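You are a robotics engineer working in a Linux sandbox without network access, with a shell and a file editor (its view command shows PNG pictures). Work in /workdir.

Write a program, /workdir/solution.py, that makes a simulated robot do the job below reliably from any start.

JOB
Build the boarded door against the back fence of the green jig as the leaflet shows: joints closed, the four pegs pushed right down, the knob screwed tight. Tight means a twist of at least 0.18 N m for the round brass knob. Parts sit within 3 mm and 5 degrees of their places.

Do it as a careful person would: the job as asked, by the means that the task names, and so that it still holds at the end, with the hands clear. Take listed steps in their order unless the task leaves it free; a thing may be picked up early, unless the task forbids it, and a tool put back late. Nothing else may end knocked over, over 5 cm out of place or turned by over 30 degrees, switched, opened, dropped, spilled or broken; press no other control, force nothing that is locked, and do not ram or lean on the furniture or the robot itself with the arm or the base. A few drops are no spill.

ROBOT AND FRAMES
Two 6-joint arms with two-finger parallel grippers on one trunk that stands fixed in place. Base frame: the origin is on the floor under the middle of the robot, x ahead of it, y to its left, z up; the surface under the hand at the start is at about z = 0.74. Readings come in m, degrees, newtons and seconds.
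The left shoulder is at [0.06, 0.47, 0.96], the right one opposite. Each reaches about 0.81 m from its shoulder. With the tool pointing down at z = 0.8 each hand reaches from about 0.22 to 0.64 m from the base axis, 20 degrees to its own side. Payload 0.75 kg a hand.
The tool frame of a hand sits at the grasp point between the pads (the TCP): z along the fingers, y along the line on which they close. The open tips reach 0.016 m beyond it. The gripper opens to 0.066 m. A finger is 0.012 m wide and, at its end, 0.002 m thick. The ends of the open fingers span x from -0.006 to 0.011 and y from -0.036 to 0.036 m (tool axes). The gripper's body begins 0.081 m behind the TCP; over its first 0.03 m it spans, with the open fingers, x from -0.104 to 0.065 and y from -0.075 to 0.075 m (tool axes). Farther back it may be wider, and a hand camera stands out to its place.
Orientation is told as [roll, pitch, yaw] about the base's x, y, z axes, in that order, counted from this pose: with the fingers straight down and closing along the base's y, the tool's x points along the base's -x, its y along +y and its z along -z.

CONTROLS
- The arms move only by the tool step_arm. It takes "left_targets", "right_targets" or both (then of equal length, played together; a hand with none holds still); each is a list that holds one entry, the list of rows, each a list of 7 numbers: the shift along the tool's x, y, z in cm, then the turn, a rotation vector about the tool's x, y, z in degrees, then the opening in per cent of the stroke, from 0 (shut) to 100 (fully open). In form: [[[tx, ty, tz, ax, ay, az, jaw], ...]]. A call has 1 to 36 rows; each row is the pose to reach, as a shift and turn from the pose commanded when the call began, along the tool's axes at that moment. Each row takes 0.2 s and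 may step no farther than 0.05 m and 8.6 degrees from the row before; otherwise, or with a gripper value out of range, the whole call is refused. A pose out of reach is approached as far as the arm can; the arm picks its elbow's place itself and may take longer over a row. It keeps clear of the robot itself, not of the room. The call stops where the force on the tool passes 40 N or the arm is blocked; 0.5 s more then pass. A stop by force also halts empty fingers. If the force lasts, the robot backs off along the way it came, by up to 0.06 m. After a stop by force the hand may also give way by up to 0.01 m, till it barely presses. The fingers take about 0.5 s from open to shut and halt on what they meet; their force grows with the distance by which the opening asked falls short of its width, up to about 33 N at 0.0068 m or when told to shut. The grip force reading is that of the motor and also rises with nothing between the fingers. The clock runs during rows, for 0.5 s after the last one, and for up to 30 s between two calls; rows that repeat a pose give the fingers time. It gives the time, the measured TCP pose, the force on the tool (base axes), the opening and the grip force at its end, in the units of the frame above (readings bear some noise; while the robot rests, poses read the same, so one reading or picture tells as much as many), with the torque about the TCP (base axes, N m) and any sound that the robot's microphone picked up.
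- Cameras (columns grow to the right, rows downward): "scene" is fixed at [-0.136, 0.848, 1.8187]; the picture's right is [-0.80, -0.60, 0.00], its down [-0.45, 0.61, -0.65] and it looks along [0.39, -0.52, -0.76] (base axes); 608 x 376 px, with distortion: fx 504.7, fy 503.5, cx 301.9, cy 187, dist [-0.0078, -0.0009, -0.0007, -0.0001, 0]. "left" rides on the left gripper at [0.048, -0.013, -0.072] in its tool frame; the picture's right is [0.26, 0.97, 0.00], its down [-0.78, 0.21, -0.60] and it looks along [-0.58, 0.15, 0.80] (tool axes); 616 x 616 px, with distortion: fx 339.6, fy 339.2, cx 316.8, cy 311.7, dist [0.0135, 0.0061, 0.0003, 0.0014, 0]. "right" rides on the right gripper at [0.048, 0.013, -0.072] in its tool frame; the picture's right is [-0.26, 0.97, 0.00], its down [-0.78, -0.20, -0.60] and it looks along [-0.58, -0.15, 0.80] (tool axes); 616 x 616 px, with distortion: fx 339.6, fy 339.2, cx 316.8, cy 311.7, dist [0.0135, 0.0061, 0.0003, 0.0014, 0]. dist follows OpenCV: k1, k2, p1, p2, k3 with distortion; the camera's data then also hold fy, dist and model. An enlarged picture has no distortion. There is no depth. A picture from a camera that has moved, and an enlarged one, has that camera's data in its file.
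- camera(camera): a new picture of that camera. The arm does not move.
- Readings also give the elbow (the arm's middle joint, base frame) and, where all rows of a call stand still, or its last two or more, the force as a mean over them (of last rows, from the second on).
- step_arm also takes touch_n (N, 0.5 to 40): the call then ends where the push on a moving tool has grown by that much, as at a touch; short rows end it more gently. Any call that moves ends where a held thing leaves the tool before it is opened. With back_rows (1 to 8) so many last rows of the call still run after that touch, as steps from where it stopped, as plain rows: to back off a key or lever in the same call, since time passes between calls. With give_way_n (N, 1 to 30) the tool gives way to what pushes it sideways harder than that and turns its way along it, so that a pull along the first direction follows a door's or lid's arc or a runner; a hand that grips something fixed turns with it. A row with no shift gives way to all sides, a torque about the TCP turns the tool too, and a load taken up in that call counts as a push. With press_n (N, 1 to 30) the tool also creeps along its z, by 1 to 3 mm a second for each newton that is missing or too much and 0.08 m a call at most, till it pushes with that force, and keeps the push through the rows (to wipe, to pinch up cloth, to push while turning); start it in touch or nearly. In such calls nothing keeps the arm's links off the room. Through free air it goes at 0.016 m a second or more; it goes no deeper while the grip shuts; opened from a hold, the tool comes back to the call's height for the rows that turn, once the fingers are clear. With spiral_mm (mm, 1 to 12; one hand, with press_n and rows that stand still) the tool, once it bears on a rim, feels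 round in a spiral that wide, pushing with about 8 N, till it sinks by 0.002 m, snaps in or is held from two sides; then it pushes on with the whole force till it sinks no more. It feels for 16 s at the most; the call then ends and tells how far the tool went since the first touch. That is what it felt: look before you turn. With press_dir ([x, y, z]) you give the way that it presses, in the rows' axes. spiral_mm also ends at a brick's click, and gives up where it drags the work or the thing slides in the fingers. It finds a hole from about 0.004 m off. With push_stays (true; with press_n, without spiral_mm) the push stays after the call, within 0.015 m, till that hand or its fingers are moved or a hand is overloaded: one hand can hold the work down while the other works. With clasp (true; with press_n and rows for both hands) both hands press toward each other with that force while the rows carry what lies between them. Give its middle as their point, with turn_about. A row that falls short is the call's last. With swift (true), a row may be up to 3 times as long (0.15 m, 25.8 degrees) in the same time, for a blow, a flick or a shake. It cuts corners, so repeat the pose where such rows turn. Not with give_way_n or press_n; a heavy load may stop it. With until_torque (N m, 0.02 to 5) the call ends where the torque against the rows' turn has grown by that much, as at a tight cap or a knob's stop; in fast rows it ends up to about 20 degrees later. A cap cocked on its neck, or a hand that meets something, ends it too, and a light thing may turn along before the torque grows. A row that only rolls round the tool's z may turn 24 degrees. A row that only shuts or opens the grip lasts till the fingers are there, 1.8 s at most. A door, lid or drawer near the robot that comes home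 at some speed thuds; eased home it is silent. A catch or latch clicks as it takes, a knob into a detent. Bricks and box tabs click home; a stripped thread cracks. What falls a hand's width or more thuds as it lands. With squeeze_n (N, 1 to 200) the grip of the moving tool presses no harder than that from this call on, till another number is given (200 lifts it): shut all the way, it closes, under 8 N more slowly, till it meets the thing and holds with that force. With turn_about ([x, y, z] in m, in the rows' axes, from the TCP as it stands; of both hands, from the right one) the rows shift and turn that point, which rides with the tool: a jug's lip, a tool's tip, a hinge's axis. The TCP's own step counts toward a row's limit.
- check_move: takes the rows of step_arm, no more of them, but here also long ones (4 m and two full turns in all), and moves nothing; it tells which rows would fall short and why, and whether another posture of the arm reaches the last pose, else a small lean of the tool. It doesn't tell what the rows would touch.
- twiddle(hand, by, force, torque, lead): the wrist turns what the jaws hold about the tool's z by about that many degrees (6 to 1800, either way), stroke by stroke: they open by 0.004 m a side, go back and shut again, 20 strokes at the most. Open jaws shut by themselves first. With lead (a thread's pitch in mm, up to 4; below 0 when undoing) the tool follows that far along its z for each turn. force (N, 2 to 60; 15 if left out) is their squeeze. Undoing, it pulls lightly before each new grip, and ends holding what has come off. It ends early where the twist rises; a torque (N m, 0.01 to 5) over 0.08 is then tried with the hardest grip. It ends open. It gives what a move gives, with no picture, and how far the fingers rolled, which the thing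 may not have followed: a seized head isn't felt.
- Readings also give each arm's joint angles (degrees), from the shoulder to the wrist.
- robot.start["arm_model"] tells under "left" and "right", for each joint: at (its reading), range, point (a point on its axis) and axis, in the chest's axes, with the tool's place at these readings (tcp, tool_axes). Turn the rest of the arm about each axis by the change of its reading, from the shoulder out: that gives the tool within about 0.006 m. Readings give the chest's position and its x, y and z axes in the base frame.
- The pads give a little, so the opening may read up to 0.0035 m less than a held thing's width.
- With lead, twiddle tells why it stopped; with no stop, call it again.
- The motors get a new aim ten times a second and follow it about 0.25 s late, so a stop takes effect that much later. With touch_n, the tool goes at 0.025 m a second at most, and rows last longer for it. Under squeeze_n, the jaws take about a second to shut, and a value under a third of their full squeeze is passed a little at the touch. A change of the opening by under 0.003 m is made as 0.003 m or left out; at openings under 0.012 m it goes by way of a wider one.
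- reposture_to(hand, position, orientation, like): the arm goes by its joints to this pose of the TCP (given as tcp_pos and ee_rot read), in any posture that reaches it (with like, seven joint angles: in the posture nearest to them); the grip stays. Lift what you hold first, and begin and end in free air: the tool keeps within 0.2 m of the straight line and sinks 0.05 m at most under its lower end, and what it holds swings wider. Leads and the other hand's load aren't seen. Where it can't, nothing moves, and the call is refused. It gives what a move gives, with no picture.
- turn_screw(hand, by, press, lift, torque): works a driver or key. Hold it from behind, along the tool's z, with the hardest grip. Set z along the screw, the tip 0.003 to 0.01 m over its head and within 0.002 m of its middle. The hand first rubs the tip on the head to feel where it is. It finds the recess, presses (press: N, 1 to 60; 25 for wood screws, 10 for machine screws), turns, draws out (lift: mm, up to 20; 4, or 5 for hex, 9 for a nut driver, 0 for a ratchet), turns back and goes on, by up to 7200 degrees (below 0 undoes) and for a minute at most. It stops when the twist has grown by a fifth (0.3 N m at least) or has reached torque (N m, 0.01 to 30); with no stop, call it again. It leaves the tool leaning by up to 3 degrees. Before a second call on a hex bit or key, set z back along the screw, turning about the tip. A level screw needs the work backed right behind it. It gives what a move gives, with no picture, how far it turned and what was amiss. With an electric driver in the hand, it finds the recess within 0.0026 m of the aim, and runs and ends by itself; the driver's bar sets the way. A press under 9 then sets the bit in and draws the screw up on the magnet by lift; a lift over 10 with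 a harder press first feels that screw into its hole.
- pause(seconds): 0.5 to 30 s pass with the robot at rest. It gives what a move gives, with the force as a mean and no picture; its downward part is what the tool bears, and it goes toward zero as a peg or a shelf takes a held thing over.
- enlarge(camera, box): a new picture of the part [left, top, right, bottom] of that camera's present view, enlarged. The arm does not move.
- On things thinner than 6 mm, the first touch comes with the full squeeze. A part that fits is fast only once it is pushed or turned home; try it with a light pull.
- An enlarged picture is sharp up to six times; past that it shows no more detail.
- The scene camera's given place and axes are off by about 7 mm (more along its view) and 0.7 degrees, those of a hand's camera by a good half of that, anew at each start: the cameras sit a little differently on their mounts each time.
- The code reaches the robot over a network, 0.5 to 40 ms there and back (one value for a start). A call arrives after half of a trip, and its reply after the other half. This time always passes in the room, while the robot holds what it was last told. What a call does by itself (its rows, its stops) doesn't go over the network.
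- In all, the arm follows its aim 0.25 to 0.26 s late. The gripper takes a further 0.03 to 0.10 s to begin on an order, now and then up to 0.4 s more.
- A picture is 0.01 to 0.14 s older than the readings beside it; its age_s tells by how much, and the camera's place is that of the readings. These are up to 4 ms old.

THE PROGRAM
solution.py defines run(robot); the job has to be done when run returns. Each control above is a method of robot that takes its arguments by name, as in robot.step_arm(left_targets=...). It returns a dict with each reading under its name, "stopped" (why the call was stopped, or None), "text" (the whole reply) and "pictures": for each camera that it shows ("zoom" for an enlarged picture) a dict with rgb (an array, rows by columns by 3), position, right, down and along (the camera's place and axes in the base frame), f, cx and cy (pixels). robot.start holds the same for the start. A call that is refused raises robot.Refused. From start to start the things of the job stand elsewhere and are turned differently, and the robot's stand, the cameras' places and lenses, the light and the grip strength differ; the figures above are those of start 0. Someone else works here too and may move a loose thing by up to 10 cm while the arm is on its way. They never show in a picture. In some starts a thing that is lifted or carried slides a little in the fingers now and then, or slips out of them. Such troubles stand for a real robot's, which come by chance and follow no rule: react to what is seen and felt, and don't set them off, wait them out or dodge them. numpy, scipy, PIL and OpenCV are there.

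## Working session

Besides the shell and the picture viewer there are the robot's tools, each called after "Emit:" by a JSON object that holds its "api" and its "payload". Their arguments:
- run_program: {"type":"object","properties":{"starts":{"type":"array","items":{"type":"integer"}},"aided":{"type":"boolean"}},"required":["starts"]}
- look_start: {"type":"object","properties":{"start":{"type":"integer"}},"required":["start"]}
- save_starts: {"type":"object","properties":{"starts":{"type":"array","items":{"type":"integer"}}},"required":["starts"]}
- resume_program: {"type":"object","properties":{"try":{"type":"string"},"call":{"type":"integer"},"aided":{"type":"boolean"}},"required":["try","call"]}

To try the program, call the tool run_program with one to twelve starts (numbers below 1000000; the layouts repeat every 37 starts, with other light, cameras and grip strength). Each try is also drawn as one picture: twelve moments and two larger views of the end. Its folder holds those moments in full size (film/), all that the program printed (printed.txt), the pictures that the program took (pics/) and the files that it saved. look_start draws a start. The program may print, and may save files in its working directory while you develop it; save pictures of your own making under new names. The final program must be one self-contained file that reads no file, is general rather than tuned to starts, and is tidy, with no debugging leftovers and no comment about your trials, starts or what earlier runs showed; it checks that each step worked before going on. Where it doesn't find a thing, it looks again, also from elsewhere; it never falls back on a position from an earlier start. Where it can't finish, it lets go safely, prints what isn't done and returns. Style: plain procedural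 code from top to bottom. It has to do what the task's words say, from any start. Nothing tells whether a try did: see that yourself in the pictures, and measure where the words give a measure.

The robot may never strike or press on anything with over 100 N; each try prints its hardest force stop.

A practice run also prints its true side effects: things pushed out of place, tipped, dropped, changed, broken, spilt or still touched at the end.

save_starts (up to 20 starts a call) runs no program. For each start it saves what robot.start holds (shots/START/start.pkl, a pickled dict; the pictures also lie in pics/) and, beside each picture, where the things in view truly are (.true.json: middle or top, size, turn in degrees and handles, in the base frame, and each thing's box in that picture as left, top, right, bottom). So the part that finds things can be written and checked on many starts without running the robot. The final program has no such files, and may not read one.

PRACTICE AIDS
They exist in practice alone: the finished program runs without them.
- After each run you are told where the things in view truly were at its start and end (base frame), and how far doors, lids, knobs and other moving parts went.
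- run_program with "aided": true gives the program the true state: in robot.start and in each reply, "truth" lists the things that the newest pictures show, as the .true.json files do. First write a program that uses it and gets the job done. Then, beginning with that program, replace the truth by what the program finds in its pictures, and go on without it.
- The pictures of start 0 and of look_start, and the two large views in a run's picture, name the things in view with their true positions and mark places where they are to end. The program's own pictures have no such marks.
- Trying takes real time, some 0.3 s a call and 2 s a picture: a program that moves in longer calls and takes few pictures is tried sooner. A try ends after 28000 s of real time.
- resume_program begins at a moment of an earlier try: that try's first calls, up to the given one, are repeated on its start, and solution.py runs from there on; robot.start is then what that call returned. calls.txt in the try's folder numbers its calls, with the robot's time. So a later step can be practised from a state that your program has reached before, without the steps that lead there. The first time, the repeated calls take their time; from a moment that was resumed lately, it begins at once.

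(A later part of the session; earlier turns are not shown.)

Emit:
{"api": "run_program", "payload": {"starts": [36,70,55,58,63,57,60,61]}}

```text
start 36: the program ran to its end; ended at 1694 s after 902 calls; force stops 0; side effects: none; picture: runs/052_start36/film.png
truly, at the start (base frame, m): plain stile middle [0.425, 0.164, 0.75], turned -7.0 degrees; studded stile middle [0.431, -0.235, 0.758], turned -175.0 degrees; door rail middle [0.419, 0.25, 0.75], turned -82.0 degrees; door rail middle [0.687, -0.364, 0.75], turned 179.0 degrees; pale door board middle [0.421, 0.343, 0.748], turned -9.0 degrees; dark door board middle [0.441, 0.435, 0.748], turned 7.0 degrees; pale door board middle [0.374, -0.447, 0.748], turned 45.0 degrees; walnut peg middle [0.63, 0.374, 0.755], turned -119.0 degrees; walnut peg middle [0.599, 0.35, 0.764], turned -94.0 degrees; walnut peg middle [0.596, 0.316, 0.764], turned -94.0 degrees; walnut peg middle [0.649, 0.14, 0.758], turned -82.0 degrees; brass knob rose middle [0.583, -0.343, 0.768], turned -125.0 degrees; round brass knob middle [0.549, -0.393, 0.781], turned -125.0 degrees; knob block middle [0.566, -0.368, 0.755], turned -125.0 degrees
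truly, at the end (base frame, m): plain stile middle [0.575, -0.026, 0.762], turned -90.0 degrees; studded stile middle [0.415, -0.026, 0.769], turned -90.0 degrees; door rail middle [0.495, 0.084, 0.762], turned -90.0 degrees; door rail middle [0.495, -0.136, 0.762], turned 90.0 degrees; pale door board middle [0.534, -0.026, 0.76], turned 90.0 degrees; dark door board middle [0.495, -0.026, 0.76], turned 90.0 degrees; pale door board middle [0.455, -0.025, 0.76], turned -90.0 degrees; walnut peg middle [0.42, -0.136, 0.77], turned -79.0 degrees; walnut peg middle [0.57, -0.135, 0.77], turned -146.0 degrees; brass knob rose middle [0.416, -0.026, 0.774], turned -84.0 degrees; round brass knob middle [0.415, -0.026, 0.792], turned -90.0 degrees; knob block middle [0.564, -0.369, 0.755], turned -125.0 degrees; short lattice strip middle [0.465, -0.714, 0.758], turned 0.0 degrees; peg block middle [0.592, 0.329, 0.749], turned -90.0 degrees; short lattice strip middle [0.465, -0.748, 0.758], turned 0.0 degrees; strip rack middle [0.465, -0.765, 0.747], turned -90.0 degrees
The peg 4 takes another try: the peg 4 is not seen in the hand.
While putting down the peg 4, the peg 4 is not seen in the hand.
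The peg 4 takes another try: something is in the way of the left hand.
The door is built.

start 70: the program ran to its end; ended at 1357 s after 507 calls; force stops 0; side effects: none; picture: runs/052_start70/film.png
truly, at the start (base frame, m): plain stile middle [0.647, -0.113, 0.75], turned -94.0 degrees; studded stile middle [0.518, -0.503, 0.758], turned 164.0 degrees; door rail middle [0.427, 0.201, 0.75], turned -96.0 degrees; door rail middle [0.409, -0.222, 0.75], turned 94.0 degrees; pale door board middle [0.436, 0.337, 0.748], turned -6.0 degrees; dark door board middle [0.46, 0.423, 0.748], turned 5.0 degrees; pale door board middle [0.504, -0.407, 0.748], turned -3.0 degrees; walnut peg middle [0.611, 0.368, 0.757], turned 32.0 degrees; walnut peg middle [0.623, 0.31, 0.764], turned -104.0 degrees; walnut peg middle [0.615, 0.277, 0.764], turned -104.0 degrees; walnut peg middle [0.606, 0.244, 0.764], turned -104.0 degrees; brass knob rose middle [0.648, -0.308, 0.768], turned -88.0 degrees; round brass knob middle [0.65, -0.368, 0.781], turned -88.0 degrees; knob block middle [0.649, -0.338, 0.755], turned -88.0 degrees; short lattice strip middle [0.465, -0.714, 0.758], turned 0.0 degrees; short lattice strip middle [0.465, -0.748, 0.758], turned 0.0 degrees
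truly, at the end (base frame, m): plain stile middle [0.651, -0.116, 0.75], turned -105.0 degrees; studded stile middle [0.521, -0.492, 0.758], turned 164.0 degrees; door rail middle [0.427, 0.201, 0.75], turned -96.0 degrees; door rail middle [0.409, -0.222, 0.75], turned 94.0 degrees; pale door board middle [0.436, 0.337, 0.748], turned -6.0 degrees; dark door board middle [0.46, 0.423, 0.748], turned 5.0 degrees; pale door board middle [0.504, -0.407, 0.748], turned -3.0 degrees; walnut peg middle [0.611, 0.368, 0.757], turned 32.0 degrees; walnut peg middle [0.623, 0.31, 0.764], turned -104.0 degrees; walnut peg middle [0.615, 0.277, 0.764], turned -104.0 degrees; walnut peg middle [0.606, 0.244, 0.764], turned -104.0 degrees; brass knob rose middle [0.648, -0.308, 0.768], turned -88.0 degrees; round brass knob middle [0.65, -0.368, 0.781], turned -88.0 degrees; short lattice strip middle [0.465, -0.714, 0.758], turned 0.0 degrees; short lattice strip middle [0.465, -0.748, 0.758], turned 0.0 degrees; strip rack middle [0.465, -0.765, 0.747], turned -90.0 degrees
The plain stile takes another try: the plain stile is not there.
The plain stile takes another try: the fingers missed the plain stile.
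The plain stile takes another try: the fingers missed the plain stile.
The plain stile takes another try: the plain stile is not there.
The plain stile takes another try: the fingers missed the plain stile.
The plain stile takes another try: the fingers missed the plain stile.
The plain stile takes another try: the plain stile is not there.
Stopped, because the plain stile could not be fitted.  Not fitted: plain stile, left rail, right rail, first pale board, dark board, last pale board, studded stile, peg 1, peg 2, peg 3, peg 4, rose, knob.

start 55: the program ran to its end; ended at 558 s after 211 calls; force stops 0; side effects: none; picture: runs/052_start55/film.png
truly, at the start (base frame, m): plain stile middle [0.748, 0.34, 0.75], turned 109.0 degrees; studded stile middle [0.42, -0.22, 0.758], turned -1.0 degrees; door rail middle [0.359, 0.166, 0.75], turned 72.0 degrees; door rail middle [0.382, -0.297, 0.75], turned 81.0 degrees; pale door board middle [0.445, 0.314, 0.748], turned 168.0 degrees; dark door board middle [0.425, 0.443, 0.748], turned 6.0 degrees; pale door board middle [0.419, -0.458, 0.748], turned 118.0 degrees; walnut peg middle [0.563, 0.433, 0.758], turned -39.0 degrees; walnut peg middle [0.638, 0.352, 0.764], turned -95.0 degrees; walnut peg middle [0.607, 0.292, 0.756], turned 136.0 degrees; walnut peg middle [0.487, 0.227, 0.758], turned 26.0 degrees; brass knob rose middle [0.603, -0.277, 0.768], turned -68.0 degrees; round brass knob middle [0.626, -0.332, 0.781], turned -68.0 degrees; knob block middle [0.614, -0.305, 0.755], turned -68.0 degrees
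truly, at the end (base frame, m): plain stile middle [0.82, 0.351, 0.75], turned 98.0 degrees; studded stile middle [0.42, -0.22, 0.758], turned -1.0 degrees; door rail middle [0.359, 0.166, 0.75], turned 72.0 degrees; door rail middle [0.382, -0.297, 0.75], turned 81.0 degrees; pale door board middle [0.445, 0.314, 0.748], turned 168.0 degrees; dark door board middle [0.425, 0.443, 0.748], turned 6.0 degrees; pale door board middle [0.419, -0.458, 0.748], turned 118.0 degrees; walnut peg middle [0.563, 0.433, 0.758], turned -39.0 degrees; walnut peg middle [0.638, 0.352, 0.764], turned -95.0 degrees; walnut peg middle [0.607, 0.292, 0.756], turned 136.0 degrees; brass knob rose middle [0.603, -0.277, 0.768], turned -68.0 degrees; round brass knob middle [0.626, -0.332, 0.781], turned -68.0 degrees; short lattice strip middle [0.465, -0.714, 0.758], turned 0.0 degrees; short lattice strip middle [0.465, -0.748, 0.758], turned 0.0 degrees; strip rack middle [0.465, -0.765, 0.747], turned -90.0 degrees; knob block middle [0.614, -0.305, 0.755], turned -68.0 degrees
The plain stile takes another try: the plain stile is not there.
The plain stile takes another try: no way to reach the plain stile.
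The plain stile takes another try: no way to reach the plain stile.
The plain stile takes another try: no way to reach the plain stile.
The plain stile takes another try: no way to reach the plain stile.
The plain stile takes another try: no way to reach the plain stile.
The plain stile takes another try: no way to reach the plain stile.
Stopped, because the plain stile could not be fitted.  Not fitted: plain stile, left rail, right rail, first pale board, dark board, last pale board, studded stile, peg 1, peg 2, peg 3, peg 4, rose, knob.

start 58: the program ran to its end; ended at 1755 s after 947 calls; force stops 0; side effects: none; picture: runs/052_start58/film.png
truly, at the start (base frame, m): plain stile middle [0.471, 0.248, 0.75], turned 0.0 degrees; studded stile middle [0.409, -0.171, 0.758], turned 163.0 degrees; door rail middle [0.761, 0.372, 0.75], turned -56.0 degrees; door rail middle [0.524, -0.403, 0.75], turned 70.0 degrees; pale door board middle [0.411, 0.367, 0.748], turned -23.0 degrees; dark door board middle [0.455, 0.487, 0.748], turned 7.0 degrees; pale door board middle [0.458, -0.294, 0.748], turned -5.0 degrees; walnut peg middle [0.52, 0.548, 0.758], turned -115.0 degrees; walnut peg middle [0.626, 0.198, 0.758], turned 4.0 degrees; brass knob rose middle [0.626, -0.222, 0.768], turned -96.0 degrees; round brass knob middle [0.62, -0.282, 0.781], turned -96.0 degrees; knob block middle [0.623, -0.252, 0.755], turned -96.0 degrees
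truly, at the end (base frame, m): plain stile middle [0.575, 0.074, 0.762], turned -90.0 degrees; studded stile middle [0.415, 0.075, 0.769], turned -90.0 degrees; door rail middle [0.495, 0.185, 0.762], turned -90.0 degrees; door rail middle [0.495, -0.035, 0.762], turned 90.0 degrees; pale door board middle [0.534, 0.075, 0.76], turned 90.0 degrees; dark door board middle [0.495, 0.075, 0.76], turned 90.0 degrees; pale door board middle [0.455, 0.075, 0.76], turned 90.0 degrees; walnut peg middle [0.57, -0.036, 0.77], turned -169.0 degrees; walnut peg middle [0.42, 0.185, 0.77], turned -57.0 degrees; walnut peg middle [0.42, -0.035, 0.77], turned 169.0 degrees; walnut peg middle [0.57, 0.184, 0.77], turned -12.0 degrees; brass knob rose middle [0.416, 0.075, 0.774], turned -30.0 degrees; round brass knob middle [0.415, 0.075, 0.792], turned -45.0 degrees; short lattice strip middle [0.465, -0.614, 0.758], turned 0.0 degrees; short lattice strip middle [0.465, -0.648, 0.758], turned 0.0 degrees; strip rack middle [0.465, -0.665, 0.747], turned -90.0 degrees
The left rail takes another try: the left arm stopped: stopped in row 6 (left hand): the held thing left the tool; the commanded pose is now the measured one.
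The right rail takes another try: the right arm stopped: stopped in row 5 (right hand): the held thing left the tool; the commanded pose is now the measured one.
The knob takes another try: the right arm stopped: stopped in row 6 (right hand): the held thing left the tool; the commanded pose is now the measured one.
The door is built.

start 63: the program ran to its end; ended at 1519 s after 825 calls; force stops 0; side effects: none; picture: runs/052_start63/film.png
truly, at the start (base frame, m): plain stile middle [0.446, 0.216, 0.75], turned -8.0 degrees; studded stile middle [0.439, -0.159, 0.758], turned -2.0 degrees; door rail middle [0.331, 0.305, 0.75], turned 84.0 degrees; door rail middle [0.701, -0.362, 0.75], turned -135.0 degrees; pale door board middle [0.4, 0.394, 0.748], turned 3.0 degrees; dark door board middle [0.403, 0.502, 0.748], turned -7.0 degrees; pale door board middle [0.34, -0.376, 0.748], turned -48.0 degrees; walnut peg middle [0.55, 0.425, 0.764], turned -88.0 degrees; walnut peg middle [0.551, 0.391, 0.764], turned -88.0 degrees; walnut peg middle [0.524, 0.286, 0.758], turned -45.0 degrees; brass knob rose middle [0.554, -0.273, 0.768], turned -93.0 degrees; round brass knob middle [0.551, -0.333, 0.781], turned -93.0 degrees; knob block middle [0.552, -0.303, 0.755], turned -93.0 degrees; peg block middle [0.55, 0.408, 0.749], turned -88.0 degrees; leaflet middle [0.728, 0.002, 0.873], turned -81.0 degrees
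truly, at the end (base frame, m): plain stile middle [0.525, 0.024, 0.762], turned -90.0 degrees; studded stile middle [0.365, 0.024, 0.769], turned -90.0 degrees; door rail middle [0.445, 0.134, 0.762], turned -90.0 degrees; door rail middle [0.445, -0.086, 0.762], turned 90.0 degrees; pale door board middle [0.484, 0.024, 0.76], turned 90.0 degrees; dark door board middle [0.445, 0.024, 0.76], turned 90.0 degrees; pale door board middle [0.405, 0.024, 0.76], turned -90.0 degrees; walnut peg middle [0.52, 0.135, 0.77], turned 168.0 degrees; walnut peg middle [0.37, -0.086, 0.77], turned 146.0 degrees; walnut peg middle [0.52, -0.086, 0.77], turned -169.0 degrees; walnut peg middle [0.37, 0.134, 0.77], turned -57.0 degrees; brass knob rose middle [0.365, 0.023, 0.774], turned -55.0 degrees; round brass knob middle [0.365, 0.024, 0.792], turned -47.0 degrees; short lattice strip middle [0.415, -0.664, 0.758], turned 0.0 degrees; short lattice strip middle [0.415, -0.698, 0.758], turned 0.0 degrees; peg block middle [0.548, 0.408, 0.749], turned -87.0 degrees
The knob takes another try: the knob is not there.
The door is built.

start 57: the program ran to its end; ended at 1459 s after 801 calls; force stops 0; side effects: none; picture: runs/052_start57/film.png
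truly, at the start (base frame, m): plain stile middle [0.496, 0.194, 0.75], turned 0.0 degrees; studded stile middle [0.42, -0.219, 0.758], turned -171.0 degrees; door rail middle [0.412, 0.253, 0.75], turned -92.0 degrees; door rail middle [0.391, -0.318, 0.75], turned -93.0 degrees; pale door board middle [0.442, 0.335, 0.748], turned 3.0 degrees; dark door board middle [0.465, 0.447, 0.748], turned 6.0 degrees; pale door board middle [0.476, -0.483, 0.748], turned -102.0 degrees; walnut peg middle [0.672, 0.41, 0.758], turned -79.0 degrees; walnut peg middle [0.672, 0.331, 0.764], turned -92.0 degrees; walnut peg middle [0.671, 0.297, 0.764], turned -92.0 degrees; walnut peg middle [0.538, 0.145, 0.758], turned -20.0 degrees; brass knob rose middle [0.632, -0.314, 0.768], turned -89.0 degrees; round brass knob middle [0.633, -0.374, 0.781], turned -89.0 degrees; knob block middle [0.633, -0.344, 0.755], turned -89.0 degrees
truly, at the end (base frame, m): plain stile middle [0.575, -0.026, 0.762], turned -90.0 degrees; studded stile middle [0.415, -0.026, 0.769], turned -90.0 degrees; pale door board middle [0.534, -0.025, 0.76], turned 90.0 degrees; dark door board middle [0.495, -0.025, 0.76], turned 90.0 degrees; pale door board middle [0.455, -0.026, 0.76], turned 90.0 degrees; walnut peg middle [0.42, -0.136, 0.77], turned 169.0 degrees; brass knob rose middle [0.416, -0.026, 0.774], turned -61.0 degrees; round brass knob middle [0.415, -0.026, 0.792], turned -61.0 degrees; short lattice strip middle [0.465, -0.714, 0.758], turned 0.0 degrees; short lattice strip middle [0.465, -0.748, 0.758], turned 0.0 degrees; knob block middle [0.631, -0.344, 0.755], turned -90.0 degrees; strip rack middle [0.465, -0.765, 0.747], turned -90.0 degrees; long lattice strip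 middle [0.465, -0.782, 0.758], turned 0.0 degrees
The door is built.

start 60: the program ran to its end; ended at 1535 s after 869 calls; force stops 0; side effects: none; picture: runs/052_start60/film.png
truly, at the start (base frame, m): plain stile middle [0.487, 0.285, 0.75], turned 2.0 degrees; studded stile middle [0.429, -0.125, 0.758], turned -3.0 degrees; door rail middle [0.433, 0.354, 0.75], turned -89.0 degrees; door rail middle [0.439, -0.217, 0.75], turned 76.0 degrees; pale door board middle [0.418, 0.429, 0.748], turned -7.0 degrees; dark door board middle [0.394, 0.513, 0.748], turned 4.0 degrees; pale door board middle [0.334, -0.391, 0.748], turned -90.0 degrees; walnut peg middle [0.678, 0.391, 0.764], turned -92.0 degrees; walnut peg middle [0.677, 0.357, 0.764], turned -92.0 degrees; walnut peg middle [0.564, 0.384, 0.758], turned 53.0 degrees; walnut peg middle [0.742, 0.282, 0.758], turned 161.0 degrees; brass knob rose middle [0.596, -0.265, 0.768], turned -64.0 degrees; round brass knob middle [0.622, -0.319, 0.781], turned -64.0 degrees
truly, at the end (base frame, m): plain stile middle [0.575, 0.074, 0.762], turned -90.0 degrees; studded stile middle [0.415, 0.075, 0.769], turned -90.0 degrees; door rail middle [0.495, 0.184, 0.762], turned -90.0 degrees; door rail middle [0.495, -0.035, 0.762], turned 90.0 degrees; pale door board middle [0.535, 0.075, 0.76], turned 90.0 degrees; dark door board middle [0.495, 0.075, 0.76], turned 90.0 degrees; pale door board middle [0.455, 0.075, 0.76], turned 90.0 degrees; walnut peg middle [0.42, 0.185, 0.77], turned 169.0 degrees; walnut peg middle [0.42, -0.035, 0.77], turned -146.0 degrees; walnut peg middle [0.57, -0.036, 0.77], turned 11.0 degrees; walnut peg middle [0.57, 0.185, 0.77], turned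 -169.0 degrees; brass knob rose middle [0.415, 0.075, 0.774], turned -2.0 degrees; round brass knob middle [0.415, 0.075, 0.792], turned -44.0 degrees; short lattice strip middle [0.465, -0.614, 0.758], turned 0.0 degrees; short lattice strip middle [0.465, -0.648, 0.758], turned 0.0 degrees; strip rack middle [0.465, -0.665, 0.747], turned -90.0 degrees
The dark board takes another try: the left arm stopped: stopped in row 5 (left hand): the held thing left the tool; the commanded pose is now the measured one.
The dark board takes another try: the left arm stopped: stopped in row 5 (left hand): the held thing left the tool; the commanded pose is now the measured one.
The door is built.

start 61: the program ran to its end; ended at 1594 s after 876 calls; force stops 0; side effects: none; picture: runs/052_start61/film.png
truly, at the start (base frame, m): plain stile middle [0.485, 0.284, 0.75], turned 172.0 degrees; studded stile middle [0.396, -0.165, 0.758], turned 167.0 degrees; door rail middle [0.397, 0.362, 0.75], turned -92.0 degrees; door rail middle [0.538, -0.414, 0.75], turned -36.0 degrees; pale door board middle [0.44, 0.435, 0.748], turned 6.0 degrees; dark door board middle [0.432, 0.536, 0.748], turned 9.0 degrees; pale door board middle [0.426, -0.263, 0.748], turned -8.0 degrees; walnut peg middle [0.569, 0.449, 0.758], turned -32.0 degrees; walnut peg middle [0.727, 0.402, 0.758], turned 41.0 degrees; walnut peg middle [0.644, 0.322, 0.758], turned -124.0 degrees; brass knob rose middle [0.623, -0.143, 0.768], turned -122.0 degrees; round brass knob middle [0.591, -0.194, 0.781], turned -122.0 degrees
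truly, at the end (base frame, m): plain stile middle [0.575, 0.075, 0.762], turned -90.0 degrees; studded stile middle [0.415, 0.075, 0.769], turned -90.0 degrees; door rail middle [0.495, 0.185, 0.762], turned -90.0 degrees; door rail middle [0.495, -0.035, 0.762], turned 90.0 degrees; pale door board middle [0.534, 0.075, 0.76], turned 90.0 degrees; dark door board middle [0.495, 0.075, 0.76], turned 90.0 degrees; pale door board middle [0.455, 0.075, 0.76], turned 90.0 degrees; walnut peg middle [0.57, -0.036, 0.77], turned -79.0 degrees; walnut peg middle [0.42, -0.035, 0.77], turned -79.0 degrees; walnut peg middle [0.57, 0.184, 0.77], turned -34.0 degrees; walnut peg middle [0.42, 0.185, 0.77], turned -57.0 degrees; brass knob rose middle [0.416, 0.075, 0.774], turned -94.0 degrees; round brass knob middle [0.415, 0.075, 0.792], turned -140.0 degrees; short lattice strip middle [0.465, -0.614, 0.758], turned 0.0 degrees; short lattice strip middle [0.465, -0.648, 0.758], turned 0.0 degrees; strip rack middle [0.465, -0.665, 0.747], turned -90.0 degrees
The plain stile takes another try: the left arm stopped: stopped in row 5 (left hand): the held thing left the tool; the commanded pose is now the measured one.
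The dark board takes another try: the left arm stopped: stopped in row 9 (left hand): the held thing left the tool; the commanded pose is now the measured one.
The door is built.
```

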